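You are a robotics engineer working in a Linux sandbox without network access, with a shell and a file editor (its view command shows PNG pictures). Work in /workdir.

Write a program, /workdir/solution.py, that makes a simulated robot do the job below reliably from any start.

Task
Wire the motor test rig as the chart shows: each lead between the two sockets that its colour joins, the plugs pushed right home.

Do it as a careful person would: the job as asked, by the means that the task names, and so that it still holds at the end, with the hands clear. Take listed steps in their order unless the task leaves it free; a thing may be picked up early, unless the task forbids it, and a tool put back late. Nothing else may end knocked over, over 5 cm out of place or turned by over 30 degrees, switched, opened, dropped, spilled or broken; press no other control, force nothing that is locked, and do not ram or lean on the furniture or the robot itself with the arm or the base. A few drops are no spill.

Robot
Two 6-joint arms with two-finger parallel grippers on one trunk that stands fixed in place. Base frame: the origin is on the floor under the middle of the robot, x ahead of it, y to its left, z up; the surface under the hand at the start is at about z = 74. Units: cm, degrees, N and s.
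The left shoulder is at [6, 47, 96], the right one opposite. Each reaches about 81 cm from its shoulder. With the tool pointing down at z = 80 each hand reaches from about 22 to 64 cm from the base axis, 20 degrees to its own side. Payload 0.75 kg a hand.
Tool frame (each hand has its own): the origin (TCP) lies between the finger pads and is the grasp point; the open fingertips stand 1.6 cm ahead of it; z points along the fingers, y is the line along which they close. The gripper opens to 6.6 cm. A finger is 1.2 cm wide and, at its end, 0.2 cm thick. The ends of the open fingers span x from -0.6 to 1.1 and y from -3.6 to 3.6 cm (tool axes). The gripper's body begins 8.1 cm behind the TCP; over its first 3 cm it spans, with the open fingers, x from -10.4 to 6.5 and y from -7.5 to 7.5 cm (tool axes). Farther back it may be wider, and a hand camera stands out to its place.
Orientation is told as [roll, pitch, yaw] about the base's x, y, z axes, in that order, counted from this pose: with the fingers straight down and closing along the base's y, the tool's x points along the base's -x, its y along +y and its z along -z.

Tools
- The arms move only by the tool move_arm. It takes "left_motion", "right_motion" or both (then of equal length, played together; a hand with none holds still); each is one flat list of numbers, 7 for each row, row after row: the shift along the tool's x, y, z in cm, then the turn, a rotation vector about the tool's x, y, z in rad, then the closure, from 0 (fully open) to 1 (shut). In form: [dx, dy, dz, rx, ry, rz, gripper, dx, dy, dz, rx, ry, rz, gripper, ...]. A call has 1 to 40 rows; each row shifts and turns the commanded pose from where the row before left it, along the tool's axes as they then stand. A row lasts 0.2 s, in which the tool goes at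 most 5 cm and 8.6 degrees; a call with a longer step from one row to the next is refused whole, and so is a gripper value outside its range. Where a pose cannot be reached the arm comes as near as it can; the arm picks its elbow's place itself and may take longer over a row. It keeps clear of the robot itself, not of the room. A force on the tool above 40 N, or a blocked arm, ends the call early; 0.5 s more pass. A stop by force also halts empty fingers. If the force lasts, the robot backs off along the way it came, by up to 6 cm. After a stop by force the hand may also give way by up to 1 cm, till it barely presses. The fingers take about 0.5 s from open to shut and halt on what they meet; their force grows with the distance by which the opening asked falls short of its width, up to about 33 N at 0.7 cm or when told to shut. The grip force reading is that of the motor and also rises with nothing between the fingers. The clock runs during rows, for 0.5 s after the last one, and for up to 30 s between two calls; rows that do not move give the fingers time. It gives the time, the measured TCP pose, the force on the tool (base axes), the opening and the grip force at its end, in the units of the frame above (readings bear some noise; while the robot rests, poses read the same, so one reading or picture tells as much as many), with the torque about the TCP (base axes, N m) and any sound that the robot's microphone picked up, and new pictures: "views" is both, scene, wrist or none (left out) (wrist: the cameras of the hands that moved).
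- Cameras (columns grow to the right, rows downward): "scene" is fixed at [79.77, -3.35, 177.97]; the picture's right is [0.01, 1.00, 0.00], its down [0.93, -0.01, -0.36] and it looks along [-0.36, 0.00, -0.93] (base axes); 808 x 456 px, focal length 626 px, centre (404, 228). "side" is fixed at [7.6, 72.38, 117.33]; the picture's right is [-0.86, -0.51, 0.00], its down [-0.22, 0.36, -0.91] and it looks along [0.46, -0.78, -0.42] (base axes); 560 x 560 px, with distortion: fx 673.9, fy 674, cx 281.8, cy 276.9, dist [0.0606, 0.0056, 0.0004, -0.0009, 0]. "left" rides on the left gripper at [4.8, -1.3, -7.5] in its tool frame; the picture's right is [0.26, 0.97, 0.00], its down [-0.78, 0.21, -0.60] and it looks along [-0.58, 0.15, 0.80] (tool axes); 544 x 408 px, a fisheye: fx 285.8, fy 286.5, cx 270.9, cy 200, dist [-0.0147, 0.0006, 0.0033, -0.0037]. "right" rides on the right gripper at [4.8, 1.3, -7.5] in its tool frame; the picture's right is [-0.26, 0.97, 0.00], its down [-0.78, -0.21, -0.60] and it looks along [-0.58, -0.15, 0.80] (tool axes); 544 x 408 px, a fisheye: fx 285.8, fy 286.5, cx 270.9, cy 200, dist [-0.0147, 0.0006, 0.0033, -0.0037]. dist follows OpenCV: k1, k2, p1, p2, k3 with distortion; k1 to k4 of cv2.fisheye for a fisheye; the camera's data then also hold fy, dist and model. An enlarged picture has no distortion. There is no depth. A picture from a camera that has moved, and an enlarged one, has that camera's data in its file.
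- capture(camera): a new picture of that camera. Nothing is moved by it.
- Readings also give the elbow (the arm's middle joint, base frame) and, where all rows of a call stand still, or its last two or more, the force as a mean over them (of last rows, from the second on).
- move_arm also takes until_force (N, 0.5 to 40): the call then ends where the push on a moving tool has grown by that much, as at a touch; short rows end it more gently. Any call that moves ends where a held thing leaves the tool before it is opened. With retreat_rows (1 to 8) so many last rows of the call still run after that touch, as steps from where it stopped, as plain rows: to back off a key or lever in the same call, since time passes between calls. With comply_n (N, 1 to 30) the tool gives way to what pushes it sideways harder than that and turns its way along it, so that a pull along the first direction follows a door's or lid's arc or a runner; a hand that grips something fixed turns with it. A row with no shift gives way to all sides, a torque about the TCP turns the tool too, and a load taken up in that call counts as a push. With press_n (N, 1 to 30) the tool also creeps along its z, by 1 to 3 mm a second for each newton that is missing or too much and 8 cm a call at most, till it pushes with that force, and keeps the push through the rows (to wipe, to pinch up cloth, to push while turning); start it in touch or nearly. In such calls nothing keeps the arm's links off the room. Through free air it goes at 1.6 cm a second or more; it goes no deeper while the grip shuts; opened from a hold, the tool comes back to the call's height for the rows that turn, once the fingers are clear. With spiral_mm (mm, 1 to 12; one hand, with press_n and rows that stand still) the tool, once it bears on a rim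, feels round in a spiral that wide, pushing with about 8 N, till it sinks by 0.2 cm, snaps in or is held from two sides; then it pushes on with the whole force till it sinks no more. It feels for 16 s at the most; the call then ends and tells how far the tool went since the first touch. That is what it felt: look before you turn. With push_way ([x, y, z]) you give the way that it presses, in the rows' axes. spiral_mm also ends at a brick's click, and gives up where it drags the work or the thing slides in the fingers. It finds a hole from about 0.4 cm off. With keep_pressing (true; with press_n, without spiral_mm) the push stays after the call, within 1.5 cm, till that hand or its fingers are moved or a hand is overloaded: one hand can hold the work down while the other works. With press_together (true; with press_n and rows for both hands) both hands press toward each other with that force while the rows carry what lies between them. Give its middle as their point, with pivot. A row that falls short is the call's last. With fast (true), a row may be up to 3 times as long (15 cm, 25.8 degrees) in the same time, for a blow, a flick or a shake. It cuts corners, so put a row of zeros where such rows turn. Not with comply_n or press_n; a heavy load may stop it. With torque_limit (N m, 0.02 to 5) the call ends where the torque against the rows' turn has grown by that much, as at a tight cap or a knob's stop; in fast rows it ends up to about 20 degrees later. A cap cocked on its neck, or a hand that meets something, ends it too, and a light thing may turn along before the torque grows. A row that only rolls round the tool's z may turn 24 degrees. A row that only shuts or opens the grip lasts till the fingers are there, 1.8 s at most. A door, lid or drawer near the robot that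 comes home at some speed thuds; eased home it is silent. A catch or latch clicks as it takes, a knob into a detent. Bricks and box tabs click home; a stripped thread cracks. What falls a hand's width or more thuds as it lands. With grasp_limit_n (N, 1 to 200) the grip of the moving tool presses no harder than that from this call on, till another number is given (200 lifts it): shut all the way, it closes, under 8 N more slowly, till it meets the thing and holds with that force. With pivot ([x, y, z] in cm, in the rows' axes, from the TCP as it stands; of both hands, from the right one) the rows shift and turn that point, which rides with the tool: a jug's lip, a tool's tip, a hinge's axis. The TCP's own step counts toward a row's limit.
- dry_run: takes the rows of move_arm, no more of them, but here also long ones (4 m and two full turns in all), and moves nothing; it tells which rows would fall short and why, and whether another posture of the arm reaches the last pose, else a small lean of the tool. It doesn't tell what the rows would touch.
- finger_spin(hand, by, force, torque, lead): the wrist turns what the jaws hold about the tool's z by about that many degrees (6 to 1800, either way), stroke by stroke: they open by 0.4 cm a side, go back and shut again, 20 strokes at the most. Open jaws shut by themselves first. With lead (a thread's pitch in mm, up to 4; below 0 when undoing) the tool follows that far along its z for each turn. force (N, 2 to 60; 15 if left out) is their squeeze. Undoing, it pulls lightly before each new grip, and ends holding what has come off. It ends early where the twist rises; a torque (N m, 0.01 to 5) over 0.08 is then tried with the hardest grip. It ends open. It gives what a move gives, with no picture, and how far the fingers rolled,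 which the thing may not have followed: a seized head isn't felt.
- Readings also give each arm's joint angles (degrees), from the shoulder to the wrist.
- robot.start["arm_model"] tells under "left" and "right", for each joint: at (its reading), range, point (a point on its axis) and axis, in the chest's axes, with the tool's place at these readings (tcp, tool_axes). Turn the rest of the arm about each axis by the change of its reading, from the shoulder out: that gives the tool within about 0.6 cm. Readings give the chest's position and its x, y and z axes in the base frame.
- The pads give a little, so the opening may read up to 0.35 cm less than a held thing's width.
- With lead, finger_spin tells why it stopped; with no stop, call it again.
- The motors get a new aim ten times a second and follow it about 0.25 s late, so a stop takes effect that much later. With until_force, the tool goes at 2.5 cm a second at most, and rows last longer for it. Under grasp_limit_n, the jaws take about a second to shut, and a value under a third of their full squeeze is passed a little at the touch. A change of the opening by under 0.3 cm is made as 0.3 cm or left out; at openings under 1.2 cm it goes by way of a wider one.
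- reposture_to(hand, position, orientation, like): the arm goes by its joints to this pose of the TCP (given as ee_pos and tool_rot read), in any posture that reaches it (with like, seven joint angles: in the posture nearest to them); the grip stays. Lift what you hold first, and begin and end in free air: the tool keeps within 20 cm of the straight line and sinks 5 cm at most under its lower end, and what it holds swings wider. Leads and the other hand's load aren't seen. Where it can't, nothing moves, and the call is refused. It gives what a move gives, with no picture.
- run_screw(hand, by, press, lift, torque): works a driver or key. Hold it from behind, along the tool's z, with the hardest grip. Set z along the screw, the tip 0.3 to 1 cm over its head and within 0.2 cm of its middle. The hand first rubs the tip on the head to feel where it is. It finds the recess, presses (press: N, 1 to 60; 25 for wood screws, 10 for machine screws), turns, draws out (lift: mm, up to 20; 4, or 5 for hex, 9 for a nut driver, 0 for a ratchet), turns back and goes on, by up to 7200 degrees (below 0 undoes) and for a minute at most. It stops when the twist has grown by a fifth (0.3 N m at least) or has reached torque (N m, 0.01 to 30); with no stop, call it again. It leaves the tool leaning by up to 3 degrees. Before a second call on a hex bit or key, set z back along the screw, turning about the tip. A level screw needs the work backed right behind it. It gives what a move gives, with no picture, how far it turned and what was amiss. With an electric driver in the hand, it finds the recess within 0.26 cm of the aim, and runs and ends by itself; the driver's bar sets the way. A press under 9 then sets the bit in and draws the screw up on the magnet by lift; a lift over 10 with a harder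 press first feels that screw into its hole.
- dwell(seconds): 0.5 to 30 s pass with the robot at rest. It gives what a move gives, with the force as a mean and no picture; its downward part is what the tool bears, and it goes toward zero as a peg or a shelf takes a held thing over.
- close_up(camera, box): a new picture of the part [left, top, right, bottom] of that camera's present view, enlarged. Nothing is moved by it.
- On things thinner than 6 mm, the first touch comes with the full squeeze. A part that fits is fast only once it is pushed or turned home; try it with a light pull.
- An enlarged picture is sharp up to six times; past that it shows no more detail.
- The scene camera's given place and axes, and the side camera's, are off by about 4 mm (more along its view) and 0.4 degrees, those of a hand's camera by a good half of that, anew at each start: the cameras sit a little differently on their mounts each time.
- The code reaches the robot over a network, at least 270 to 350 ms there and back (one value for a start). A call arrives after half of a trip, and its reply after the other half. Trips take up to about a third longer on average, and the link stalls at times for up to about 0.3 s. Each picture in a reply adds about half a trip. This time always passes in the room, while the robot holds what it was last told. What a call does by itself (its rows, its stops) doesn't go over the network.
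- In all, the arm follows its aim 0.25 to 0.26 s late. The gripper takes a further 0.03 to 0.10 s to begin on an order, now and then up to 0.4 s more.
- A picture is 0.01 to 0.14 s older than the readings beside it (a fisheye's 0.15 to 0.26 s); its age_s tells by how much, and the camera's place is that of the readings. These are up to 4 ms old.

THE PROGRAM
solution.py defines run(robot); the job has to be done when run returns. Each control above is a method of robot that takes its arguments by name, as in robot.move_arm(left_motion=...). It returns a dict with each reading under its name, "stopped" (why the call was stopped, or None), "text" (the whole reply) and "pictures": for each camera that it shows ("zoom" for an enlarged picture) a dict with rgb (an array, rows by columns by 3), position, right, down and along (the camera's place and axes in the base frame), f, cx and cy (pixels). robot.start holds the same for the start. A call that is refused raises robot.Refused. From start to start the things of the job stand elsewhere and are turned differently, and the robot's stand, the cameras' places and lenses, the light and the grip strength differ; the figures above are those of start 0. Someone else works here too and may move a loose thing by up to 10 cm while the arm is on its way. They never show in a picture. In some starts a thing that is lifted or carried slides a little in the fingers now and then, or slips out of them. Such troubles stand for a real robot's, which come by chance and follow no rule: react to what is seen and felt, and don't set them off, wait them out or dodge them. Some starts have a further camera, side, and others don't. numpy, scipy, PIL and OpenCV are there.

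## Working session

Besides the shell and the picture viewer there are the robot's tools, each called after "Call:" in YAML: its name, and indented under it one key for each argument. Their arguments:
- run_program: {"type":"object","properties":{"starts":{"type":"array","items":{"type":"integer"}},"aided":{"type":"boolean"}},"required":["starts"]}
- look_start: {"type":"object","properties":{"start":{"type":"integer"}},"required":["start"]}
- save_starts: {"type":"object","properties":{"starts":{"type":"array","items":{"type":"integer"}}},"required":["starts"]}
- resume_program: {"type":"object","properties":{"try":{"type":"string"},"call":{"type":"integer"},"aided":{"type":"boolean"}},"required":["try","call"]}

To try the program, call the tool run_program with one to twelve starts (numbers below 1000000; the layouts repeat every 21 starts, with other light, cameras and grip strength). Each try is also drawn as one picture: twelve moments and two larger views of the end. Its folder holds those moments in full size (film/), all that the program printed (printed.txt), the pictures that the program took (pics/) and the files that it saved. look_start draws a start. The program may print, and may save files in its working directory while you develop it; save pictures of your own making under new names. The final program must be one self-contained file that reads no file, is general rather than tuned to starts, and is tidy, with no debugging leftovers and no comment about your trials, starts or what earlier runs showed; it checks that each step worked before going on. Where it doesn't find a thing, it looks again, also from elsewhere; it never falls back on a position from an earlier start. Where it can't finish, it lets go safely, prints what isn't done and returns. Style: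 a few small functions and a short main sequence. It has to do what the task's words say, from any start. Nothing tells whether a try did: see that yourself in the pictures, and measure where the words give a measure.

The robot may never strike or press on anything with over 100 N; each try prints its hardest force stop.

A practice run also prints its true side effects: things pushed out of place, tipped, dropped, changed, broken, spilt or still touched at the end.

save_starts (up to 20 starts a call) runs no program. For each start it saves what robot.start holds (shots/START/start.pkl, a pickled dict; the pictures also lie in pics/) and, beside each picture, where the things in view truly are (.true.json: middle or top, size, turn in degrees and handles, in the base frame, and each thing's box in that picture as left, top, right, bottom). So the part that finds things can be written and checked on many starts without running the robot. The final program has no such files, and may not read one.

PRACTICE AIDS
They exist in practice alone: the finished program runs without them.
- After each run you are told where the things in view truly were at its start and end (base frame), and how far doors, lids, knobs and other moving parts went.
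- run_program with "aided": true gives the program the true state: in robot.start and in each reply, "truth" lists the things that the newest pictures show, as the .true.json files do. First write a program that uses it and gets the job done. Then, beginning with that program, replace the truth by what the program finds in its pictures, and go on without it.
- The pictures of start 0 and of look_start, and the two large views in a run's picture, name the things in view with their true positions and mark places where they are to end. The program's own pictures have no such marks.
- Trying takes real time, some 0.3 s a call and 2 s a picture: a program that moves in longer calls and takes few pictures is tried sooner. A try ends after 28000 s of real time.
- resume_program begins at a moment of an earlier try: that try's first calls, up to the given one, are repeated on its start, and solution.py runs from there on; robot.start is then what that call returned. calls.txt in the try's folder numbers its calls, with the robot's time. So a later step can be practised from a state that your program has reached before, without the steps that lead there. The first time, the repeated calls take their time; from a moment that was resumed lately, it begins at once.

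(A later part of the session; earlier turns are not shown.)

```bash
cd /workdir && cat src/f_job.py
```

```text
# ---------------------------------------------------------------- finding plugs

# How far a plug may be from where it is expected: reaches for search_plug, and spreads for fit_plug.
ANYHOW, CLOSE = np.array([3.5, 3.5, 2, 180, 45]), np.array([1.5, 1.5, .01, 35, .1])
LOOSE, LYING = np.array([15, 8, 15, .3, .3, .3]), np.array([15, 2, 10, .1, .4, .4])
IN_HAND, UPRIGHT = np.array([2, 5, 1.5, .25, .1, .6]), np.array([2, 2, 5, .15, .15, .4])


def overlook(rig):
    """Parks both hands and maps the table with their cameras."""
    views = []
    for arm in rig.arms:
        arm.park()
    for arm in rig.arms:
        views += [arm.look(box) for box in HALVES]
        x, y = grid(1, (28, 60, -45, 45))
        table = np.dstack([x, y, 0 * x + TABLE])
        arm.table_colour = np.median(np.vstack([
            view.sample(view.rgb, table)[view.sample(np.float32(~hidden(view, .3) & ~rig.covers(view)[0]), table) > .99]
            for view in views[-2:]]), 0)
    return Map(rig, views, (21, 68, rig.T[1, 3] - 45, rig.T[1, 3] + 55))


def read_chart(rig):
    for across, arm in itertools.product((0, -9, 9), rig.arms):
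        wiring = wiring_in(arm.look_at(apply(rig.T, (24, across, 7)), -20 * arm.sign, 62, 38, (100, 0, 444, 240)), rig)
        arm.park()
        if wiring:
            return wiring
    raise Setback("the chart couldn't be read")


def call_up(rig, arm):
    """Clears the way for an arm."""
    for other in rig.arms:
        if other is not arm:
            other.park()


def inspect(rig, colour, point):
    """The pose of a loose plug near a point, from three pictures; its cord may have raised it."""
    point, views = np.r_[point[:2], rig.ground(point) + 1.5], []
    over = max((pose(leaning(heading, lean), (*point[:2], HIGH + 1)) @ pose(p=(back, 0, 0))
                for heading in (-45, 0, 45) for lean in (0, 15, 30) for back in (3, 7)),
               key=lambda T: min(max(arm.ease(T) for arm in rig.arms), 12))
    arm = max(rig.arms, key=lambda arm: arm.ease(over) + 5 * (arm.tool[2, 3] < HIGH))
    call_up(rig, arm)
    arm.open_to(6.6)
    for shift in ((2, 5, 0), (2, -5, 0), (-5, 0, 0)):
        arm.travel(over @ pose(p=shift), 2)
        views.append(arm.zoom_on(point, 12))
    score, plug = search_plug(views, colour, plug_at(point, 0, 30), ANYHOW)
    fits = [(*fit_plug(view, colour, plug, LOOSE), view) for view in views]
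    dbg("inspect", score, np.array([f[0] for f in fits]), apply(plug, GRIPPED), bearings(plug[:3, 2]), _truth(apply(plug, GRIPPED) - 2 * UP))
    fits = [fit for fit in fits if fit[0] > .35]
    if score > .6 and len(fits) > 1:
        _, poses, views = zip(*fits)
        point, axis = triangulate(views, poses)
    elif score > .85:
        point, axis = apply(plug, GRIPPED), plug[:3, 2]
    else:
        return None
    heading, pitch = bearings(axis)
    dbg("  crossed", point, heading, pitch)
    return plug_at((*point[:2], max(point[2], TABLE + .5)), heading, pitch * (pitch > 8 or point[2] > TABLE + .8))


def loose_plug(rig, scene, colour):
    """The pose of a plug that isn't home yet; of two, the one nearer to the rig, which the other would drag against it."""
    found = [(score, apply(plug, GRIPPED)) for score, plug in scene.plugs(colour)]
    dbg("plugs", colour, *[f"{s:.2f}{np.round(p, 1)}" for s, p in found[:3]])
    count = 2 - list(rig.plugged.values()).count(colour)
    likely = [point for score, point in found[:count] if score > found[0][0] - .25]
    others = [point for _, point in found[len(likely):]]
    for point in sorted(likely, key=lambda point: rig.edge_near(point)[0]) + [T[:3, 3] for T in rig.mishaps[-1:]] + others:
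        plug = inspect(rig, colour, point)
        if plug is not None and all(norm(plug[:3, 3] - rig.socket(name)) > 1.2 for name in rig.plugged):
            return plug
    raise Setback("no plug is in sight")


def find_near(arm, colour, plug):
    """The pose of a plug that is expected just ahead of the open fingers."""
    view = arm.look(NEAR)
    score, T = search_plug([view], colour, plug, CLOSE)
    share, T = fit_plug(view, colour, T, LYING)
    dbg("near", score, share, T[:3, 3], (inv(plug) @ T)[:3, 3], np.degrees(rotvec(inv(plug) @ T)))
    if share < .35 and score < .8:
        raise Setback("the plug isn't where it seemed to be")
    return plug_at(apply(T, GRIPPED), bearings(T[:3, 2])[0], bearings(plug[:3, 2])[1])


def find_held(arm, colour):
    """Notes the pose of the plug in the hand; tells whether it showed well enough for that."""
    if arm.width < .85:
        raise Setback("the plug slipped out")
    share, plug = fit_plug(arm.look(HELD), colour, arm.plug, IN_HAND)
    dbg("held", share, arm.width, (inv(arm.tool @ hold()) @ plug)[:3, 3], np.degrees(rotvec(inv(arm.tool @ hold()) @ plug)), _truth(plug[:3, 3] - 2 * UP))
    if share > .5:
        arm.held = inv(arm.tool) @ plug
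    return share > .5


def gap_under(rig, arm, colour, name, home):
    """How far a plug that stands in its socket, between the open fingers, is short of home."""
    view = arm.look(HELD)
    share, plug = fit_plug(view, colour, shifted(home, .2 * UP), UPRIGHT)
    shown, way = way_to_socket(rig, view, name, plug[:3, 3])
    dbg("gap", name.replace(" ", "_"), colour, share, shown, home[:3, 3], plug[:3, 3] - home[:3, 3], home[:3, :3].T @ way, _truth(home[:3, 3]))
    return _true_gap(home[:3, 3])


# ---------------------------------------------------------------- getting hold of a plug

def pick(rig, arm, colour, plug, deeper):
    """Closes the fingers on a plug; with their tips down on the ground, if that is at most so much deeper."""
    arm.open_to(AJAR + .8)
    arm.travel(backed(plug @ inv(arm.held), 4))
    arm.settle(shifted(plug @ inv(arm.held), 1.5 * UP), .3, PINCH)
    plug = find_near(arm, colour, plug)
    tool = plug @ inv(arm.held)
    tips = apply(tool, np.vstack(jaws(AJAR, [FINGERTIP])))
    arm.open_to(AJAR)
    arm.settle(shifted(tool, .5 * UP), .2, PINCH)
    if min(tips[:, 2] - rig.ground(tips)) < deeper:
        arm.press_down()
    else:
        arm.settle(backed(tool, -.25), .2, PINCH)
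    arm.open_to(0, 4)
    arm.relax()
    dbg("grip", arm.width, (inv(plug) @ arm.plug)[:3, 3], _truth(plug[:3, 3] - 2 * UP))


def rake(rig, arm, plug, spot):
    """Drags a plug toward a spot with the tips of the shut fingers."""
    point, way = apply(plug, GRIPPED), unit((spot - plug)[:3, 3])
    start = pose((plug @ inv(arm.held))[:3, :3], point - .6 * way + UP) @ pose(p=-np.mean(FINGERTIP, 0))
    arm.open_to(0)
    arm.travel(backed(start, 3))
    arm.settle(start, .2, PINCH)
    arm.press_down(2)
    arm.drag(5 * way)
    dbg("raked", apply(arm.tool, (.4, 0, 1.6)) - point, _truth(point - 2 * UP))
    arm.aim = arm.reading
    arm.nudge(5 * UP)


def set_down(rig, arm, spot):
    """Lowers the held plug onto a spot; gives the pose in which it lies."""
    rig.tried.append(spot @ inv(arm.held))
    arm.travel(shifted(rig.tried[-1], 3 * UP))
    arm.settle(shifted(rig.tried[-1], UP), .5, PINCH)
    arm.press_down()
    arm.relax()
    return plug_at((*apply(arm.plug, GRIPPED)[:2], spot[2, 3]), bearings(arm.plug[:3, 2])[0])


def turn_grip(arm, plug):
    """Turns the hand about a plug that has been set down, into the default hold, with the lightest of grips."""
    arm.squeeze(3)
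    arm.held = hold()
    arm.head_for(shifted(plug @ inv(arm.held), .3 * UP))
    arm.press_down()
    dbg("turned", arm.width, (inv(plug) @ arm.plug)[:3, 3], np.degrees(rotvec(inv(plug) @ arm.plug)), _truth(plug[:3, 3] - 2 * UP))
    arm.regrip()
    dbg("regrip", arm.width, _truth(plug[:3, 3] - 2 * UP))
    arm.relax()


def let_go(arm):
    arm.open_to(AJAR + .3, 2)
    arm.play(arm.line(backed(arm.aim, 5), 1))


def fetch(rig, scene, colour, name):
    """Gets a plug into the default hold, by way of spots on the table where need be; gives the arm that has it."""
    plug = loose_plug(rig, scene, colour)
    for _ in range(3):
        move, arm, held, spot = next_move(rig, scene, colour, name, plug)
        dbg("MOVE", name, arm.side, _pl(plug), Rotation.from_matrix(held[:3, :3].T).as_euler("ZXY", True).round(), round(merit(rig, arm, plug @ inv(held)), 2), _pl(spot), move)
        call_up(rig, arm)
        arm.held, rig.tried, keeps = held, [plug @ inv(held)], move in ("take", "turn")
        if move == "rake":
            rig.mishaps += rig.tried
            rake(rig, arm, plug, spot)
        else:
            pick(rig, arm, colour, plug, .5 if keeps else 1.5)
            if not (.9 if keeps else .1) < arm.width < 1.3:
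                raise Setback("the fingers didn't close on the plug alone")
            if move != "take":
                spot = set_down(rig, arm, spot)
            if move == "turn":
                turn_grip(arm, spot)
            if keeps:
                return arm
            let_go(arm)
        rig.tried, plug = [], inspect(rig, colour, apply(spot, GRIPPED))
        if plug is None:
            break
    raise Setback("the plug didn't stay where it was put")


# ---------------------------------------------------------------- plugging in

def depth(arm, home):
    return home[2, 3] - apply(arm.plug, TIP)[2]


def hover(arm, home, shift, within, drop=1.2):
    """Lowers the held plug, by the drop, to just over the rig, so far from its socket.

    Pressed down, it will stray outward; so it is held a little inward."""
    inward = unit((arm.shoulder - home[:3, 3]) * (1, 1, 0))
    tool = shifted(home, shift + .12 * inward + .3 * UP) @ pose(p=-TIP) @ inv(arm.held)
    arm.head_for(shifted(tool, drop * UP), 1)
    arm.settle(tool, within, apply(arm.held, TIP))


def roomiest(rig, arm, home, shifts):
    return max(shifts, key=lambda shift: merit(rig, arm, shifted(home, shift + UP) @ inv(arm.held)))


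def shove(arm, forces, enough):
    """Pushes ever harder on a plug in its socket, rocking it, till it snaps in or the hand has gone far enough."""
    arm.snaps = 0
    for step, force in enumerate(forces):
        if arm.snaps or enough():
            break
        arm.bear(rot("Z", 135 * step) @ (5 * (step > 2), 0, force))
        dbg("  bear", force, apply(arm.plug, TIP), arm.force, arm.snaps > 0, _truth(arm.plug[:3, 3] - UP))
    arm.relax()


def enter(rig, arm, name, home, doubt):
    """Lets the hovering pin feel its way into the socket; tells whether it is in."""
    arm.press_down(6, spiral_mm=doubt)
    dbg("spiral", apply(arm.plug, TIP) - home[:3, 3], arm.force, _truth(home[:3, 3]))
    shove(arm, (14, 20), lambda: not .45 < depth(arm, home) < 1.7)
    if depth(arm, home) > .75:
        rig.entered.add(name)
        home[:2, 3] = apply(arm.plug, (0, 0, 1))[:2]
    return name in rig.entered


def touch_down(rig, arm, colour, name, home):
    """Sets the pin down beside the socket, where the picture shows how far off it is. Gives the plug's pose
    at home as the arm reads it, and the doubt about that in mm."""
    shifts = [.7 * rot("Z", angle)[:, 0] for angle in range(0, 360, 30)]
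    hover(arm, home, roomiest(rig, arm, home, [s for s in shifts if rig.ground(home[:3, 3] + 3 * s) == DECK]), .25)
    arm.press_down()
    find_held(arm, colour)
    tip = apply(arm.plug, TIP)
    shown, way = way_to_socket(rig, arm.view, name, tip)
    dbg("way", shown, home[:3, :3].T @ way, home[:3, :3].T @ (tip + way - rig.socket(name)), _truth(tip))
    arm.relax()
    arm.nudge(2 * UP)
    return (pose(home[:3, :3], tip + way), 3) if shown > .3 and abs(tip[2] - DECK) < .4 else (home.copy(), 6)


def insert(rig, arm, colour, name):
    """Carries the plug that has been picked up to its socket and gets the pin in; gives the plug's pose at home."""
    arm.nudge(5 * UP)
    seen = find_held(arm, colour)
    seat = best_grasp(rig, [arm], seats(rig, name), [arm.held])[2]
    rig.tried.append(seat @ inv(arm.held))
    dbg("seat", name, merit(rig, arm, rig.tried[-1]), np.degrees(np.arctan2(-seat[1, 0], -seat[0, 0])))
    arm.travel(shifted(rig.tried[-1], 8 * UP), 2)
    for _ in range(3):
        if not (find_held(arm, colour) or seen):
            raise Setback("the plug lies askew in the fingers")
        home, doubt = touch_down(rig, arm, colour, name, seat)
        hover(arm, home, 0, .1)
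        if enter(rig, arm, name, home, doubt):
            return home
        arm.nudge(4 * UP)
    raise Setback("the pin didn't find the socket")


def insert_sideways(rig, arm, colour, name, home):
    """Pulls the plug out and brings it back low and from one side, to push away a cord that was caught under it."""
    shove(arm, (-10, -16, -21, -25, -28, -28, -28), lambda: depth(arm, home) < -.2)
    dbg("PULLED", depth(arm, home), arm.width, _truth(home[:3, 3]))
    if depth(arm, home) > .3 or arm.width < .85:
        raise Setback("the plug is stuck short of home")
    rig.entered.remove(name)
    arm.nudge(8 * UP)
    find_held(arm, colour)
    side = roomiest(rig, arm, home, [rig.T[:3, :3] @ rot("Z", angle)[:, 0] * 3.5 for angle in range(90, 271, 30)])
    dbg("side", side, merit(rig, arm, shifted(home, side + UP) @ inv(arm.held)))
    rig.mishaps += [shifted(home, side + UP) @ inv(arm.held)] * 3
    hover(arm, home, side, .4)
    hover(arm, home, -side / 3, .3, 0)
    find_held(arm, colour)
    hover(arm, home, 0, .1, 0)
    if not enter(rig, arm, name, home, 4):
        raise Setback("the pin didn't find the socket")


def push_home(rig, arm, colour, name, home):
    """Tells whether the plug that stands in a socket is, or can be pushed, right home; if not, the hand keeps it.

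    It is taken anew for each push: let go, it rights itself, and tilted it would jam."""
    arm.held = hold()
    for forces in ((14, 21, 26, 29), (14, 21, 26, 29, 31, 33), (14, 21, 26, 29, 31, 33), ()):
        arm.open_to(AJAR, 3)
        arm.settle(shifted(home, .45 * UP) @ inv(arm.held), .15, PINCH)
        gap = gap_under(rig, arm, colour, name, home)
        if gap is not None and gap < .12:
            return True
        arm.open_to(0, 4)
        dbg("regrasp", 0, arm.width, apply(arm.plug, TIP) - home[:3, 3], _truth(home[:3, 3]))
        if not .9 < arm.width < 1.3:
            if gap is None:
                rig.entered.remove(name)
            raise Setback("the plug couldn't be taken in its socket")
        shove(arm, forces, lambda: depth(arm, home) > 1.7)
    return False


def plug_in(rig, scene, colour, name):
    if name in rig.entered and scene.stands(colour, rig.socket(name)) > .45:
        _, arm, home, held = best_grasp(rig, rig.arms, seats(rig, name), [hold()])
        dbg("STANDING", name)
        rig.tried.append(home @ inv(held))
        arm.open_to(AJAR + .8)
        arm.travel(backed(shifted(home, UP) @ inv(held), 4))
        arm.settle(backed(shifted(home, UP) @ inv(held), 2), .3, PINCH)
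    else:
        rig.entered.discard(name)
        arm = fetch(rig, scene, colour, name)
        home = insert(rig, arm, colour, name)
    for tries_left in (3, 2, 1, 0):
        if push_home(rig, arm, colour, name, home):
            break
        if not tries_left:
            raise Setback("the plug doesn't go right home")
        insert_sideways(rig, arm, colour, name, home)
    rig.plugged[name] = colour
    dbg("DONE", name, _truth(rig.socket(name)))
    let_go(arm)


def give_up(rig, scene, colour, name):
    """Frees the hands after a setback. A plug is left in its socket or on the table, not in the air or on the rig."""
    for arm in rig.arms:
        if arm.grip < 1:
            continue
        arm.relax()
        if name not in rig.entered and arm.width > .2 and apply(arm.tool, PINCH)[2] > TABLE + 3:
            spot = best_spot(rig, spots(rig, scene, colour, arm.plug), arm, [arm.held], lambda _: 1)[0]
            if spot is not None:
                with contextlib.suppress(Setback):
                    set_down(rig, arm, spot)
        let_go(arm)


# ---------------------------------------------------------------- the job

def wire(rig, wiring):
    """Fills the sockets, lead by lead; one that resists is put off. Gives those that are left."""
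    rank = list(SOCKETS).index
    leads = sorted(wiring, key=lambda colour: min(map(rank, wiring[colour])))
    colours = {name: colour for colour in leads for name in sorted(wiring[colour], key=rank)}
    setbacks = dict.fromkeys(colours, 0)
    while True:
        scene = overlook(rig)
        rig.plugged = {name: colour for name, colour in rig.plugged.items() if scene.stands(colour, rig.socket(name)) > .45}
        left = [name for name in colours if name not in rig.plugged]
        name = min(left, key=lambda name: setbacks[name] // 4, default=None)
        if not name or setbacks[name] >= 8:
            return left
        try:
            rig.tried = []
            plug_in(rig, scene, colours[name], name)
        except Setback as setback:
            dbg("SETBACK", setback)
            setbacks[name] += 1
            rig.mishaps += rig.tried[-1:]
            give_up(rig, scene, colours[name], name)


def run(robot):
    arms = [Arm(robot, side) for side in ("left", "right")]
    rig = survey(robot, arms)
    overlook(rig)
    print("left:", wire(rig, read_chart(rig)))
```

```bash
cd /workdir && cat src/c_rig.py src/d_see.py
```

```text
# ---------------------------------------------------------------- the rig

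# In the rig's frame: x away from its user, y to the left, z = 0 on the modules' tops.
# The sockets come in an order in which the plugs that are home leave the hand room for the next.
SOCKETS = {"SWITCH OUT": (-4.7, 5.8), "METER V": (4.7, -1.1), "METER A": (4.7, -4.9), "MOTOR +": (4.7, -9.1),
           "SPEED WIPER": (-4.7, -6.4), "MOTOR -": (4.7, -12.7), "SUPPLY -": (4.7, 7.9), "METER COM": (4.7, 2.7),
           "SPEED LOW": (-4.7, -2.4), "SPEED HIGH": (-4.7, -10.4), "SUPPLY +": (4.7, 11.9), "SWITCH IN": (-4.7, 10.2)}
RED_SOCKETS = ("SUPPLY +", "METER V", "METER A", "MOTOR +")
BOARD = (-7.1, 12.2, -15.1, 15.1)
MODULES = {(3.4, 11.6, 5.5, 14.2): (75, 110, 115), (3.4, 11.6, -6.9, 4.6): (215, 215, 200),
           (3.4, 11.6, -14.2, -7.7): (85, 85, 85), (-6.0, 1.5, 3.0, 12.9): (140, 140, 140),
           (-6.0, 1.5, -12.6, -0.2): (200, 190, 140)}  # with their colours
FITTINGS = {(-2.7, -0.7, 6.7, 9.3): DECK + .8, (-2.7, -0.7, -7.4, -5.4): DECK + 1.2,
            (6.8, 9.0, -13.7, -8.3): DECK + 2}  # rocker, knob and motor, with their heights
SURROUNDINGS = {(-99, 99, -99, 99): TABLE, (-99, -28, -99, 99): 82, (14, 99, -33, 33): 90,
                (-99, 99, -99, -47): 78}  # table, stand, chart and trays


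def drawn_face(x, y):
    """The rig's colours, seen from above."""
    face = np.full(x.shape + (3,), (110, 145, 165), np.uint8)
    face[inside(x, y, BOARD)] = 150, 120, 80
    for box, colour in MODULES.items():
        face[inside(x, y, box)] = colour
    for name, (sx, sy) in SOCKETS.items():
        r = np.hypot(x - sx, y - sy)
        face[r < .75] = (200, 70, 65) if name in RED_SOCKETS else 60
        face[r < .3] = 160
        face[r < .23] = 45
    return face


def search_rig(view):
    """The rig's rough pose, found by sliding its drawing over a top view."""
    x, y = grid(3, (6, 94, -44, 44))
    top, found = view.sample(view.rgb, np.dstack([x, y, 0 * x + DECK])), []
    for yaw in range(-45, 46, 3):
        u, v = np.tensordot(rot("Z", -yaw)[:2, :2], grid(9, (-17, 17, -17, 17)), 1)
        score = correlate(top, cv2.blur(drawn_face(u, v), (3, 3))[::3, ::3], inside(u, v, BOARD)[::3, ::3])
        at = best_of(score)
        found.append((score[at], pose(rot("Z", yaw), (x[at] + 17, y[at] + 17, DECK))))
    return max(found, key=first)


def peak(score):
    """The best match's shift (columns, rows) from the map's middle, or None."""
    i, j = best_of(score)
    if score[i, j] < .6 or not (0 < i < len(score) - 1 and 0 < j < len(score) - 1):
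        return None
    fine = [(a - c) / (2 * (a + c - 2 * b) - 1e-9) for a, b, c in (score[i, j - 1:j + 2], score[i - 1:i + 2, j])]
    return np.array([j, i]) + fine - len(score) // 2


class Rig:
    """The rig's pose T, the sightings of it that calibrate the arms, and how the work on it stands."""

    def __init__(self, T, arms):
        self.T, self.rough, self.arms, self.sightings = T, T, arms, []
        self.plugged, self.entered = {}, set()  # sockets with a plug home (and its colour), and with a pin in them
        self.tried, self.mishaps = [], []  # the tool's poses in the present attempt, and those that have failed

    def socket(self, name):
        return apply(self.T, (*SOCKETS[name], 0))

    def blocks(self):
        """Boxes with their tops' heights: those of the rig's body, and those of what stands on it."""
        body = [(BOARD, TABLE + 1), *((box, DECK) for box in MODULES)]
        plugs = [(np.repeat(SOCKETS[name], 2) + (-.6, .6, -.6, .6), DECK + 5.5) for name in self.plugged]
        return body, [*FITTINGS.items(), *plugs]

    def ground(self, points):
        """The height of the table or of the rig under each point."""
        x, y, _ = np.moveaxis(apply(inv(self.T), points), -1, 0)
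        return np.max([np.where(inside(x, y, box), top, TABLE) for box, top in self.blocks()[0]], 0)

    def edge_near(self, point):
        """How far a point lies outside the board, and the outward direction there."""
        gaps = beyond(*apply(inv(self.T), point)[:2], BOARD)
        return gaps.max(), self.T[:3, :2] @ ((-1, 0), (1, 0), (0, -1), (0, 1))[gaps.argmax()]

    def covers(self, view):
        """Where the rig's body shows in a view, and where the things on it do."""
        return [view.cover(apply(self.T, list(itertools.product(np.add(box[:2], (-.4, .4)), np.add(box[2:], (-.4, .4)),
                                                                (foot - DECK, top - DECK + .2)))) for box, top in blocks)
                for blocks, foot in zip(self.blocks(), (TABLE, DECK))]

    def match(self, view, reach):
        """For each socket in view, its name and how well its drawing matches at each shift."""
        rgb = np.pad(cv2.GaussianBlur(view.rgb, (0, 0), .7), ((reach, reach), (reach, reach), (0, 0)), "edge")
        for name, (sx, sy) in SOCKETS.items():
            px = view.pixels(self.socket(name) + [(a, b, 0) for a in (-1, 1) for b in (-1, 1)])
            (u0, v0), (u1, v1) = np.floor(px.min(0)).astype(int), np.ceil(px.max(0)).astype(int)
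            if min(u0, v0) < 0 or max(u1, v1) > min(view.rgb.shape[:2]) or v1 - v0 < 8:
                continue
            v, u = np.mgrid[3 * v0:3 * v1, 3 * u0:3 * u1] / 3
            x, y = view.on_plane(np.c_[u.ravel(), v.ravel()], self.T).T.reshape(2, *u.shape)
            patch = cv2.GaussianBlur(drawn_face(x, y), (0, 0), 2.5)[::3, ::3]
            window = rgb[v0:v1 + 2 * reach, u0:u1 + 2 * reach]
            yield name, correlate(window, patch, np.hypot(x - sx, y - sy)[::3, ::3] < 1.1)

    def sight(self, view, doubt):
        """Finds the sockets in a view whose pose is off by about doubt degrees; notes and counts those that agree."""
        f, start, spread = view.K[0, 0], view.T, doubt * np.repeat([.01, .2], 3)
        maps = [score for _, score in self.match(view, int(f * np.radians(doubt)) + 5)]
        if not maps:
            return 0
        votes = sum(cv2.dilate(np.maximum(m, 0) ** 3, disc(5)) for m in maps)
        dv, du = np.array(best_of(cv2.GaussianBlur(votes, (0, 0), 3))) - len(votes) // 2
        x = np.array([dv / f, -du / f, 0, 0, 0, 0])
        for reach in (14, 5, 3):
            view.T = start @ twist(x)
            shifts = {name: peak(score) for name, score in self.match(view, reach)}
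            names = np.array([name for name in shifts if shifts[name] is not None])
            if len(names) < 4:
                view.T = start
                return 0
            points = np.array([self.socket(name) for name in names])
            px = view.pixels(points) + [shifts[name] for name in names]
            for width in (reach / 2, .6):
                x = least_squares(lambda x: np.r_[(view.pixels(points, start @ twist(x)) - px).ravel(), x / spread / 2],
                                  x, loss="cauchy", f_scale=width, x_scale=spread).x
        agree, view.T = norm(view.pixels(points, start @ twist(x)) - px, axis=1) < 1.5, start
        if agree.sum() >= 6:
            self.sightings.append((view, apply(inv(self.T), points[agree]), px[agree]))
        return agree.sum()

    def calibrate(self):
        """Fits the rig's pose, the joints' offsets and the cameras' mounts; gives the typical miss in pixels."""
        spread = np.r_[.03, 1, 1, np.tile(np.r_[1.5, .7, .7, 3, 3, 3, [.003] * 3, [.2] * 3], 2)]

        def misfit(x):
            self.T = self.rough @ twist(np.r_[0, 0, x[:3], 0])
            for arm, part in zip(self.arms, x[3:].reshape(2, 12)):
                arm.offsets, arm.mount_error = part[:6].copy(), part[6:].copy()
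            misses = [view.pixels(apply(self.T, points), view.arm.camera(view.q)) - px
                      for view, points, px in self.sightings]
            return np.r_[np.vstack(misses).ravel(), x / spread]

        x = least_squares(misfit, 0 * spread, x_scale=5 * spread, loss="soft_l1", f_scale=2, ftol=1e-5).x
        return np.median(np.abs(misfit(x)[:-len(x)]))


def survey(robot, arms):
    """Finds the rig and calibrates both arms on it."""
    score, T = search_rig(View(robot.start["pictures"]["scene"]))
    rig = Rig(T, arms)
    for arm in arms:
        arm.park()
    for arm in arms:
        for heading, lean in ((25, 20), (-10, 45), (-70, 45), (-60, 10), (-115, 10)):
            n = rig.sight(arm.look_at(T[:3, 3], heading * arm.sign, lean, 18, WIDE), 7)
            dbg(arm.side, heading, lean, n)
        arm.park()
    miss = rig.calibrate()
    dbg(score, miss, rig.T[:3, 3], arms[0].offsets, arms[0].mount_error, arms[1].offsets, arms[1].mount_error)
    return rig


# ---------------------------------------------------------------- leads in pictures

COLOURS = {"red": (.1, .5), "yellow": (0, .5), "green": (.05, .35), "blue": (.2, .42), "black": (.1, .55)}
SCALE = 8  # pixels per cm in top views


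def ring(radius, z):
    angles = np.radians(np.arange(22.5, 360, 45))
    return np.c_[radius * np.cos(angles), radius * np.sin(angles), np.full(8, z)]


# A plug's frame lies where its pin leaves its body, with z along the pin and y across two flats.
BODY = np.vstack([ring(.48, 0), ring(.61, -.13), ring(.61, -2.67), ring(.48, -2.8)])
PIN = np.vstack([ring(.21, 0), ring(.21, 1.35), ring(.11, 1.56)])
TAIL = np.vstack([ring(.35, -2.8), ring(.22, -3.7)])
TIP, GRIPPED = np.array([0, 0, 1.55]), np.array([0, 0, -1.6])


def plug_at(point, heading, pitch=0):
    """A plug with its gripped part at the point and its cord leaving toward the heading, upward by the pitch."""
    return pose(leaning(heading, pitch - 90), point) @ pose(p=-GRIPPED)


def bearings(axis):
    """The heading and the pitch of a plug whose pin points along the axis."""
    return np.degrees([np.arctan2(-axis[1], -axis[0]), np.arcsin(-axis[2])])


def stencil(u, v):
    """Weights that give a high sum on a thick bar with a cord at one end; u runs toward the cord."""
    parts = ((1, (-1.5, 1.1, 0, .45)), (-.7, (-1.5, 2.4, .7, 1.1)), (-.5, (-2.4, -1.75, 0, .5)),
             (.25, (1.4, 2.4, 0, .15)), (-.25, (1.45, 2.4, .45, .65)))
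    return sum(weight * inside(u, abs(v), box, .01) / inside(u, abs(v), box, .01).sum() for weight, box in parts)


def tint(view, colour):
    """How strongly each pixel shows a lead's colour; COLOURS holds the values for 'not' and 'surely'."""
    r, g, b = cv2.split(np.float32(cv2.GaussianBlur(view.rgb, (0, 0), .8) / view.arm.table_colour * (55, 70, 82)))
    top = np.maximum(np.maximum(r, g), b)
    hues = {"red": r - np.maximum(g, b), "yellow": np.minimum(r, 1.1 * g) - b,
            "green": g - np.maximum(r, b), "blue": b - np.maximum(r, g)}
    if colour in hues:
        return hues[colour] / (top + 3)
    return np.maximum(1 - top / 50, -.4) - 2 * np.maximum(np.max(list(hues.values()), 0) / (top + 3) - .25, 0)


def evidence(view, colour):
    low, high = COLOURS[colour]
    return np.clip((tint(view, colour) - low) / (high - low), 0, 1)


def maxima(score, points, apart, least, count):
    """The indices of the highest scores, best first, at points that lie so far apart."""
    score, found = score.copy(), []
    while len(found) < count and score.max() > least:
        found.append(best_of(score))
        score[norm(points - points[found[-1]], axis=2) < apart] = least
    return found


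def wiring_in(view, rig):
    """The two sockets of each colour, from the dots on the chart (a plan of the rig), or None."""
    x, y = grid(SCALE, (0, 30, -40, 40))
    points = apply(rig.T @ pose(rot("Y", -65), (16, 0, TABLE - DECK)), np.dstack([x, y, 0 * x]))
    r, free = norm(grid(SCALE, (-2, 2.1, -2, 2.1)), axis=0), view.sample(np.float32(~hidden(view, .3)), points)
    core, rim, dots = r < .7, (r > 1.2) & (r < 1.8), []
    for colour in COLOURS:
        score = cv2.filter2D(view.sample(evidence(view, colour), points), -1, core / core.sum() - rim / rim.sum())
        dots += [(x[at] + 1j * y[at]) for at in maxima(score * cv2.erode(free, disc(SCALE)), points, 3, .4, 2)]
    if len(dots) < 2 * len(COLOURS):
        return None
    dots, sockets = np.array(dots), np.array([complex(*xy) for xy in SOCKETS.values()])
    a, b = dots[list(best_of(abs(dots[:, None] - dots)))]
    plans = [p + (dots - a) * (q - p) / (b - a) for p, q in itertools.permutations(sockets, 2)]
    gaps = min((abs(plan[:, None] - sockets) for plan in plans if .5 < plan.std() / dots.std() < 1),
               key=lambda gaps: gaps.min(1).sum())
    names = [list(SOCKETS)[i] for i in gaps.argmin(1)]
    dbg("chart", gaps.min(1))
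    if gaps.min(1).max() < 1.5 and len(set(names)) == len(names):
        return dict(zip(COLOURS, zip(names[::2], names[1::2])))


class Map:
    """A top view of a part of the table, put together from views: for each colour, where it shows."""

    def __init__(self, rig, views, area):
        x, y = grid(SCALE, area)
        self.points = np.dstack([x, y, rig.ground(np.dstack([x, y, 0 * x])) + .55])
        self.on_rig, sharpness = self.points[..., 2] > TABLE + 1, []
        for view in views:
            body, things = rig.covers(view)
            seen, past_rig = (view.sample(np.float32(~mask), self.points) > .99 for mask in (hidden(view, .2) | things, body))
            sharpness.append((seen & (past_rig | self.on_rig)) * view.K[0, 0] / norm(self.points - view.T[:3, 3], axis=2) ** 2)
        self.views, self.seen, self.source = views, np.max(sharpness, 0) > 0, np.argmax(sharpness, 0)

    def shows(self, colour):
        return self.seen * np.choose(self.source, [v.sample(evidence(v, colour), self.points) for v in self.views])

    def plugs(self, colour):
        """(Score, pose) of the likeliest lying plugs of a colour."""
        shown, headings, square = np.float32(self.shows(colour)), np.arange(0, 360, 15), grid(SCALE, (-3.5, 3.6) * 2)
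        scores = [cv2.filter2D(shown, -1, stencil(*np.tensordot(rot("Z", -h)[:2, :2], square, 1))) for h in headings]
        score, heading = np.max(scores, 0) - .3 * self.on_rig, headings[np.argmax(scores, 0)]
        return [(score[at], plug_at(self.points[at], heading[at])) for at in maxima(score, self.points, 3, .2, 8)]

    def crowding(self, point):
        """How much of the rig or of any lead there is at a point."""
        near = np.exp(-norm(self.points[..., :2] - point[:2], axis=2) ** 2 / .5) + 1e-12
        return np.average(self.on_rig + sum(map(self.shows, COLOURS)), weights=near)

    def stands(self, colour, socket):
        """How much of a plug of this colour shows above a socket."""
        across, height = grid(5, (-.4, .5, 1.6, 2.9))[..., None]
        return max(view.sample(evidence(view, colour), socket + height * UP
                               + across * unit(np.cross(UP, socket - view.T[:3, 3]))).mean() for view in self.views)


def search_plug(views, colour, plug, reach):
    """The score and the pose of the plug that fits the views best, within reach (x, y, z, heading, pitch) of a guess."""
    u, v = grid(4, (-2.25, 2.3, -1, 1.1)) * np.array([1, .9])[:, None, None]
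    u, v, weights = (a[stencil(u, v) != 0] for a in (u, v, stencil(u, v)))
    shown = [cv2.GaussianBlur(np.where(hidden(view, 0), .3, evidence(view, colour)), (0, 0), 4) for view in views]
    guess, chance = np.r_[apply(plug, GRIPPED), bearings(plug[:3, 2])], np.random.default_rng(0)
    x = chance.uniform(-1, 1, (20000, 5)) * reach
    for step in (1, .7, .5, .3, .2, .1):
        centres, cords = guess[:3] + x[:, :3], rot("ZY", (guess[3:] + x[:, 3:]) * (1, -1))[..., 0]
        score = -.03 * norm(x[:, :2], axis=1)
        for view, image in zip(views, shown):
            sides = unit(np.cross(cords, centres - view.T[:3, 3]))
            points = centres[:, None] + u[:, None] * cords[:, None] + v[:, None] * sides[:, None]
            score += view.sample(image, points) @ weights / len(views)
        best = x[np.argsort(-score)[:60]]
        x = np.clip(np.repeat(best, 50, 0) + step * chance.normal(0, (.3, .3, .5, 12, 15), (3000, 5)), -reach, reach)
    return score.max(), plug_at(guess[:3] + best[0, :3], *guess[3:] + best[0, 3:])


def triangulate(views, plugs):
    """The point and the axis on which a plug's poses, each fitted in one view, agree."""
    points = [apply(plug, GRIPPED) for plug in plugs]
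    rays = [unit(point - view.T[:3, 3]) for view, point in zip(views, points)]
    across = [np.eye(3) - np.outer(ray, ray) for ray in rays]
    planes = [unit(np.cross(ray, plug[:3, 2])) for ray, plug in zip(rays, plugs)]
    axis = np.linalg.solve(sum(np.outer(n, n) for n in planes) + .003 * np.eye(3), sum(plug[:3, 2] for plug in plugs))
    return np.linalg.solve(sum(across), sum(a @ point for a, point in zip(across, points))), unit(axis)


def outline(view, T, parts):
    """Points on the outline of a plug's parts, in its frame, and the outward directions there, in the picture."""
    points, normals = [], []
    for part in parts:
        px = view.pixels(apply(T, part))
        hull = cv2.convexHull(np.float32(px), returnPoints=False)[:, 0]
        a, b = hull, np.roll(hull, -1)
        lengths = np.cumsum(np.r_[0, norm(px[b] - px[a], axis=1)])
        side, share = np.divmod(np.interp(np.arange(0, lengths[-1], 3), lengths, range(len(lengths))), 1)
        a, b = a[side.astype(int)], b[side.astype(int)]
        edge, out = part[a] + share[:, None] * (part[b] - part[a]), unit(px[b] - px[a])[:, ::-1] * (1, -1)
        others = view.cover(apply(T, other) for other in (BODY, PIN, TAIL) if other is not part)
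        bare = view.sample(np.float32(others), apply(T, edge)[None])[0] == 0
        points, normals = [*points, *edge[bare]], [*normals, *out[bare]]
    return np.array(points), np.array(normals)


def fit_plug(view, colour, start, spread):
    """The share of a plug's outline that fits the picture, and its pose, sought near the start.

    The spread tells how far it may turn about and shift along its own axes."""
    hue, free = tint(view, colour)[..., None], np.float32(~hidden(view, .05))
    rgb = cv2.GaussianBlur(np.sqrt(np.float32(view.rgb)), (0, 0), .8) / 10
    pixel = norm(start[:3, 3] - view.T[:3, 3]) / view.K[0, 0]
    spread, pivot = np.r_[np.radians(spread[:3]), spread[3:]], pose(p=GRIPPED)

    def placed(x):
        return start @ pivot @ twist(x) @ inv(pivot)

    def fit(x):
        for image, reach in ((hue, .4), (hue, .25), (rgb, .15), (rgb, .08), (rgb, .04)):
            points, normals = outline(view, placed(x), [BODY] if image is hue else [BODY, PIN, TAIL])
            steps = np.arange(-int(reach / pixel) - 3, int(reach / pixel) + 4)
            across = np.float32(view.pixels(apply(placed(x), points))[:, None] + steps[:, None] * normals[:, None])
            values, clear = (np.atleast_3d(cv2.remap(a, across, None, cv2.INTER_LINEAR)) for a in (image, free))
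            drops = (values[:, :-4] + values[:, 1:-3] - values[:, 3:-1] - values[:, 4:]) * (clear[:, :-4] * clear[:, 4:] > .99)
            drops = drops[..., 0] if image is hue else norm(drops, axis=2)
            in_view = clear[:, len(steps) // 2 - 3, 0] * clear[:, len(steps) // 2 + 3, 0] > .99
            found, edge = in_view & (drops.max(1) > .15), across[np.arange(len(points)), drops.argmax(1) + 2]

            def misses(x):
                return ((view.pixels(apply(placed(x), points)) - edge) * normals).sum(1)[found] * pixel

            x = least_squares(lambda x: np.r_[np.tanh(misses(x) / (reach / 3 + pixel)) / 2, x / spread], x,
                              x_scale=spread, ftol=1e-4).x
        return (np.abs(misses(x)) < max(.025, 1.5 * pixel)).sum() / (in_view.sum() + 5), x

    fits = [fit(spread * (0, tilt, 0, 0, 0, along)) for tilt, along in ((0, 0), (0, -1.2), (0, 1.2), (-1.5, 0), (1.5, 0))]
    share, x = max(fits, key=lambda f: f[0] - .005 * norm(f[1] / spread) ** 2)
    return share, placed(x)


def way_to_socket(rig, view, name, point):
    """The share of a socket's rings that shows, and the shift to its middle from where a point shows on the rig."""
    x, y = grid(50, (-1.6, 1.61) * 2)
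    points = apply(rig.T, np.dstack([x + SOCKETS[name][0], y + SOCKETS[name][1], 0 * x]))
    top = view.sample(cv2.GaussianBlur(np.sqrt(np.float32(view.rgb)), (0, 0), 1), points)
    slopes = cv2.Sobel(top, -1, 0, 1) + 1j * cv2.Sobel(top, -1, 1, 0)
    edges = (slopes ** 2).sum(2)  # with twice their angle, so that it is all one which side is the brighter
    edges /= abs(edges) + 2
    z = (x + 1j * y)[36:-36, 36:-36]
    rings = sum(np.exp(-((abs(z) - radius) / .03) ** 2) for radius in (.75, .3, .23)) * np.exp(-2j * np.angle(z))
    score = (cv2.filter2D(edges.real, -1, rings.real) - cv2.filter2D(edges.imag, -1, rings.imag)) / abs(rings).sum()
    at = best_of(score * (np.hypot(x, y) < .8))
    return score[at], points[at] - apply(rig.T, (*view.on_plane(view.pixels([point]), rig.T)[0], 0))
```

```bash
cd /workdir && cat src/e_plan.py devwrap.py build.sh ed.py hist.py trk.py seg.sh st.py wayp.py
```

```text
# ---------------------------------------------------------------- choosing poses

PINCH = np.array([.3, 0, 1.2])  # where a plug's axis passes between the fingers
AJAR = 2.2  # the opening with which the fingers go round a plug
ROOMY, BLOCKED = .45, -3  # the merits of a pose that is good enough and of one that can't be taken
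TETHER = 31  # how far a plug is taken from its lead's other plug


def hold(tilt=50, flip=0, roll=0):
    """A held plug's pose in the tool's frame; by default, the hold in which it is plugged in."""
    return pose(rot("ZXY", [roll, flip, -tilt]).T, PINCH) @ pose(p=-GRIPPED)


TILTS = (80, 65, 95, 50, 110, 125, 140)
PLAIN_HOLDS = [hold(tilt) for tilt in TILTS]  # those from which the hand can turn about the plug to the default
HOLDS = [hold(tilt, flip, roll) for roll in (0, -18, 18, -33, 33) for flip in (0, 180) for tilt in TILTS]
CORD_HOLDS = [held @ pose(p=2.6 * UP) for held in HOLDS]
SIGHT = [(4.8, -1.3, -7.5), (4.8, 1.3, -7.5), (2.8, 0, -1.5)]  # through which the camera sees the held plug
HAND = np.vstack([np.linspace(a, b, int(norm(b - a)) + 2) for part in (*jaws(AJAR), *PALM, SIGHT)
                  for a, b in itertools.combinations(np.array(part, float), 2)])


def backed(tool, by):
    return tool @ pose(p=(0, 0, -by))


def room_for(rig, tool):
    """How far the hand is clear of the table and of what stands on it; the fingertips need less room than the rest."""
    x, y, z = apply(inv(rig.T) @ tool, HAND).T
    share, room = np.clip((1.6 - HAND[:, 2]) / 6, 0, 1), 1.5
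    for box, top in itertools.chain(*rig.blocks(), SURROUNDINGS.items()):
        may_touch = top < apply(tool, PINCH)[2] - .25
        above = (z + DECK - top + .5 * (1 - share) * may_touch) / (.15 + .85 * share)
        room = min(room, np.maximum(beyond(x, y, box).max(0) / (.3 + .7 * share), above).min())
    return room


def merit(rig, arm, tool):
    """The hand's room at a pose, unless the joints' ease there is less; marked down where such a pose has failed."""
    ease = min(arm.ease(T) for T in (tool, backed(tool, 4), shifted(tool, 8 * UP))) / 10
    if ease <= 0:
        return BLOCKED + ease
    failures = sum(norm((T - tool)[:3] * (4, 4, 4, .5)) < 1 for T in rig.mishaps)
    return min(room_for(rig, tool), ease) + ease / 100 - .4 * failures


def seats(rig, name):
    """The poses in which a plug may stand in a socket."""
    return [pose(leaning(heading, 0), rig.socket(name)) for heading in range(-110, 111, 10)]


def best_grasp(rig, arms, plugs, holds):
    """The merit of the best way for a hand to be on one of these plugs, and its arm, plug and hold."""
    return max(((merit(rig, arm, plug @ inv(held)), arm, plug, held)
                for arm, plug, held in itertools.product(arms, plugs, holds)), key=first)


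def spots(rig, scene, colour, plug):
    """Bare places on the table for a lying plug, as costs, points and headings, the cheapest first.

    A spot is cheap if it is near, and if the cord comes to it without a sharp turn or a pull."""
    clutter = np.max([scene.shows(other) > .5 for other in COLOURS if other != colour], 0) | ~scene.seen | scene.on_rig
    room = cv2.distanceTransform(np.uint8(~clutter), cv2.DIST_L2, 3)[::3 * SCALE, ::3 * SCALE].ravel() / SCALE
    places = scene.points[::3 * SCALE, ::3 * SCALE].reshape(-1, 3)
    anchors = [rig.socket(name) for name in rig.plugged if rig.plugged[name] == colour]
    source, found = anchors[0] if anchors else apply(plug, (0, 0, -15)), []
    for (place, space), heading in itertools.product(zip(places, room), range(-180, 180, 15)):
        way = (source - place)[:2]
        turn = abs((np.degrees(np.arctan2(way[1], way[0])) - heading + 180) % 360 - 180)
        if space > 1.5 and place[0] > 26 and not (anchors and norm(way) + turn / 20 > TETHER):
            cost = norm(place - plug[:3, 3]) / 20 + turn / 45 + max(4 - space, 0) / 2 + abs(20 - norm(way)) / 6
            found.append((cost, place, heading))
    return sorted(found, key=first)


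def best_spot(rig, places, arm, holds, rating):
    """The spot at which an arm had best set a plug down, and the hold for that; the rating tells how good
    a spot is for the step after."""
    best = np.inf, None, None
    for cost, place, heading in places:
        if cost > best[0] or not holds:
            break
        spot = plug_at(place, heading)
        room, _, _, held = best_grasp(rig, [arm], [shifted(spot, .4 * UP)], holds)
        if room > ROOMY:
            best = min(best, (cost + 4 * max(1 - rating(spot), 0), spot, held), key=first)
    return best[1:]


def good_holds(rig, arm, plug, holds, least):
    """Of the holds with which an arm can take a plug, the best and those that are nearly as good."""
    merits = [merit(rig, arm, plug @ inv(held)) for held in holds]
    return [held for held, room in zip(holds, merits) if room > max(least, min(max(merits), .7) - .1)]


def way_to_rake(rig, scene, plug):
    """The arm and the hold with which to drag a plug sideways, away from what it lies against, and where to."""
    point = apply(plug, GRIPPED)
    gap, outward = rig.edge_near(point)
    way = max(plug[:3, 1], -plug[:3, 1], key=lambda way: (
        scene.crowding(point - 1.4 * way) - scene.crowding(point + 1.4 * way) + way @ outward / max(gap, 1) ** 2))
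    _, arm, _, held = best_grasp(rig, rig.arms, [shifted(plug, UP + .5 * way)], HOLDS)
    return arm, held, shifted(plug, 2.5 * way)


def next_move(rig, scene, colour, name, plug):
    """What to do with a loose plug, the arm and the hold for that, and the spot to bring it to."""
    def by_merit(arms, holds):
        return sorted(arms, key=lambda arm: -best_grasp(rig, [arm], [plug], holds)[0])

    def for_turning(spot):
        return merit(rig, arm, spot @ inv(hold()))

    def for_users(spot):
        return min(best_grasp(rig, users, [spot @ pose(rot("X", turn))], PLAIN_HOLDS[:3])[0] for turn in (0, -40, 40))

    point = apply(plug, GRIPPED)
    gap, outward = rig.edge_near(point)
    can_rake = gap > -1.5 and point[2] < TABLE + 2.5 and outward @ rig.T[:3, 0] < .5
    if can_rake and sum(norm(apply(T, PINCH) - point) < 1.5 for T in rig.mishaps) % 3 == 2:
        return "rake", *way_to_rake(rig, scene, plug)
    rooms = {arm: best_grasp(rig, [arm], seats(rig, name), [hold()])[0] for arm in rig.arms}
    users = [arm for arm in rig.arms if rooms[arm] >= min(max(rooms.values()), .7)]
    room, arm, _, held = best_grasp(rig, users, [plug], [hold()])
    if room > ROOMY:
        return "take", arm, held, None
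    places = spots(rig, scene, colour, plug)
    for arm in by_merit(users, PLAIN_HOLDS):
        spot, held = best_spot(rig, places, arm, good_holds(rig, arm, plug, PLAIN_HOLDS, ROOMY), for_turning)
        if spot is not None and for_turning(spot) > ROOMY:
            return "turn", arm, held, spot
    for holds, least in ((HOLDS, .2), (HOLDS + CORD_HOLDS, BLOCKED)):
        for arm in by_merit(rig.arms, holds):
            spot, held = best_spot(rig, places, arm, good_holds(rig, arm, plug, holds, least), for_users)
            if spot is not None:
                return "lay out", arm, held, spot
        if can_rake and gap < 4:
            return "rake", *way_to_rake(rig, scene, plug)
    raise Setback("no hand can get at the plug")

# ---- dev only
import pickle as _pickle, time as _time, traceback as _tb
class _Log:
    def __init__(s, robot):
        s._r, s.log, s.start, s.Refused = robot, [], robot.start, robot.Refused
        s._keep('start', {}, robot.start)
    def _keep(s, name, k, r):
        r = dict(r); r['pictures'] = {c: {a: b for a, b in p.items() if a != 'rgb'} for c, p in r.get('pictures', {}).items()}
        if _rigs: r['_state'] = _pickle.dumps(({a: b for a, b in _rigs[-1].__dict__.items() if a not in ('arms', 'sightings', 'robot')}, [{a: b for a, b in arm.__dict__.items() if a not in ('robot', 'view')} for arm in _rigs[-1].arms]))
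        s.log.append((name, k, r))
    def __getattr__(s, name):
        def f(**k):
            r = getattr(s._r, name)(**k); s._keep(name, k, r); return r
        return f
_notes, _rigs = [], []
_init = Rig.__init__
def _reg(s, *a): _init(s, *a); _rigs.append(s)
Rig.__init__ = _reg
def _restore(robot, blob):
    r, A = _pickle.loads(blob); arms = [Arm.__new__(Arm) for a in A]
    for arm, a in zip(arms, A):
        arm.__dict__.update(a, robot=robot)
        if 'left_ee_pos' in robot.start:
            arm.take_in(robot.start)
    rig = Rig(r['T'], arms); rig.__dict__.update(r); return rig
def _truth(p):
    t = [t for t in _robot.log[-1][2].get('truth', []) if t['name'].endswith(' plug')]
    if t:
        t = min(t, key=lambda t: norm(np.array(t['centre']) - p - 2 * UP)); return f"T{t['centre']}/{t['tilt']}"
def _true_gap(p):
    t = [t for t in _robot.log[-1][2].get('truth', []) if t['name'].endswith(' plug') and norm(np.array(t['centre']) - p - 1.3 * UP) < 1]
    return t[0]['centre'][2] - 79.3 if t else None
_ORDER=[('yellow','SWITCH OUT'),('yellow','METER A'),('green','METER COM'),('green','SPEED LOW'),('blue','MOTOR +'),('blue','SPEED WIPER'),('black','MOTOR -'),('black','SUPPLY -'),('red','SUPPLY +'),('red','SWITCH IN')]
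def _hd(T): return round(np.degrees(np.arctan2(-T[1, 2], -T[0, 2])))
def _pl(T): return None if T is None else f"({T[0,3]:.1f},{T[1,3]:.1f},{T[2,3]:.1f})@{_hd(T)}"
def dbg(*a):
    _notes.append(f"[{len(_robot.log)-1}] " + ' '.join(str(np.round(x, 2)) if isinstance(x, (float, np.ndarray)) else str(x) for x in a))
    if _live: print(_notes[-1])
_run, _live = run, False
def run(robot):
    global _robot
    _robot = _Log(robot); np.set_printoptions(suppress=True, precision=2, linewidth=200)
    try: _run(_robot)
    except Exception: _notes.append(_tb.format_exc()[-700:]); print('EXC', _tb.format_exc()[-200:])
    finally:
        if not _live:
            _pickle.dump(_robot.log, open('log.pkl', 'wb')); open('notes.txt', 'w').write('\n'.join(_notes) + '\n')
cd /workdir; cat src/*.py $1 devwrap.py > solution.py; python3 -m pyflakes solution.py 2>/dev/null || python3 -c "import ast;ast.parse(open('/workdir/solution.py').read())"
def sub(f,a,b,n=1):
    f='/workdir/'+(f if '.' in f else {'a':'src/a_base.py','b':'src/b_arm.py','c':'src/c_rig.py','d':'src/d_see.py','e':'src/e_plan.py','f':'src/f_job.py'}[f])
    s=open(f).read(); assert s.count(a)>=1,(f,a); open(f,'w').write(s.replace(a,b) if n==0 else s.replace(a,b,n))
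def cut(f,a,b,new):
    f='/workdir/'+(f if '.' in f else {'a':'src/a_base.py','b':'src/b_arm.py','c':'src/c_rig.py','d':'src/d_see.py','e':'src/e_plan.py','f':'src/f_job.py'}[f])
    s=open(f).read(); i=s.index(a); j=s.index(b,i) if b else len(s); open(f,'w').write(s[:i]+new+s[j:])
# z history of plugs standing in sockets
from st import *
import glob
for run in sys.argv[1:]:
    L=load('runs/'+run); H={}
    for i,(n,k,r) in enumerate(L):
        for t in r.get('truth',[]):
            if t['name'].endswith('plug') and t['tilt']<8 and t['centre'][2]<80.2 and min(abs(t['centre'][0]-44.6),abs(t['centre'][0]-54))<.25:
                key=(t['name'][:-5],round(t['centre'][0]/9)); h=H.setdefault(key+(round((t['centre'][1]+.2)/2.5),),[])
                if not h or h[-1][1]!=t['centre'][2]: h.append((i,t['centre'][2]))
    for k,h in H.items():
        if max(z for _,z in h[-1:])>79.35 or any(z>79.35 for _,z in h[next((j for j,x in enumerate(h) if x[1]<79.35),99):]): print(run,k[:2],' '.join(f'{i}:{z-70:.1f}' for i,z in h[-9:]))
from st import *
L=load('runs/'+sys.argv[1]); col=sys.argv[2]
for i in range(int(sys.argv[3]),int(sys.argv[4])+1):
    n,k,r=L[i]
    if n!='move_arm': print(i,n); continue
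    side='left' if 'left_motion' in k else 'right'
    rig=state(L,i); arm=rig.arms[side=='right']
    t=truth(L,i,col)
    print(i,m.apply(arm.tool,m.PINCH),'w%.2f'%arm.width,np.round(arm.force),'P' if 'press_n' in k else ' ',*[f"{x['centre']}/{x.get('yaw',x.get('turn'))}/{x['tilt']}" for x in t])
# seg.sh RUN fromcall tocall [grep -v pattern]
awk -v a=$2 -v b=$3 '{n=substr($1,2)+0} /^\[/ && n>=a && n<=b' runs/$1/notes.txt | cut -c1-150 | grep -v -E "${4:-zzzz}"
from replay import *
from mont import mont
m=lib()
class Dummy: start={}
def state(L,i):
    r,A=pickle.loads(L[i][2]['_state']); arms=[m.Arm.__new__(m.Arm) for a in A]
    j=max(k for k in range(i+1) if 'left_ee_pos' in L[k][2])
    for arm,a in zip(arms,A): arm.__dict__.update(a); arm.take_in(L[j][2])
    rig=m.Rig(r['T'],arms); rig.__dict__.update(r); return rig
def view(L,i):
    rig=state(L,i); arm=rig.arms[L[i][1]['camera']=='right']
    class R:
        def close_up(s,**k): return fill(L[i][2])
    arm.robot=R(); return rig,arm,arm.look((0,0,1,1))
def draw(v,Ts,col=((255,255,255),(0,255,255))):
    im=v.rgb.copy()
    for T,c in zip(Ts,col):
        p,n=m.outline(v,T,[m.BODY,m.PIN,m.TAIL])
        for q in v.pixels(m.apply(T,p)): cv2.circle(im,tuple(np.int32(q*8)),4,c,-1,shift=3)
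    return im
def truth(L,i,col): return [t for t in L[i][2].get('truth',[]) if t['name']==col+' plug']
def overlooks(L): return [i for i in range(3,len(L)) if all(L[j][0]=='close_up' for j in range(i-3,i+1)) and L[i][1]['camera']=='right' and L[i][1]['box']==[252,0,467,120]]
def scene_at(L,i):
    rig=state(L,i); rig.__dict__.setdefault('mishaps',[]); it=iter(range(i-3,i+1))
    class R:
        def close_up(s,**k): return fill(L[next(it)][2])
    for a in rig.arms: a.robot=R(); a.park=lambda:None
    return rig,m.overlook(rig)
from st import *
ims=[]
for spec in sys.argv[2:]:
    run,c=spec.split(':'); L=load('runs/'+run); k=max(j for j in range(int(c)+1) if L[j][0]=='close_up')
    im=cv2.resize(cv2.imread(L[k][2]['pictures']['zoom']['file'])[...,::-1],(400,400),interpolation=cv2.INTER_AREA); cv2.putText(im,f'{run[9:]}:{k}',(3,15),0,.5,(255,0,255),2); ims.append(im)
mont(ims,int(sys.argv[1]),'v/m.png')
```

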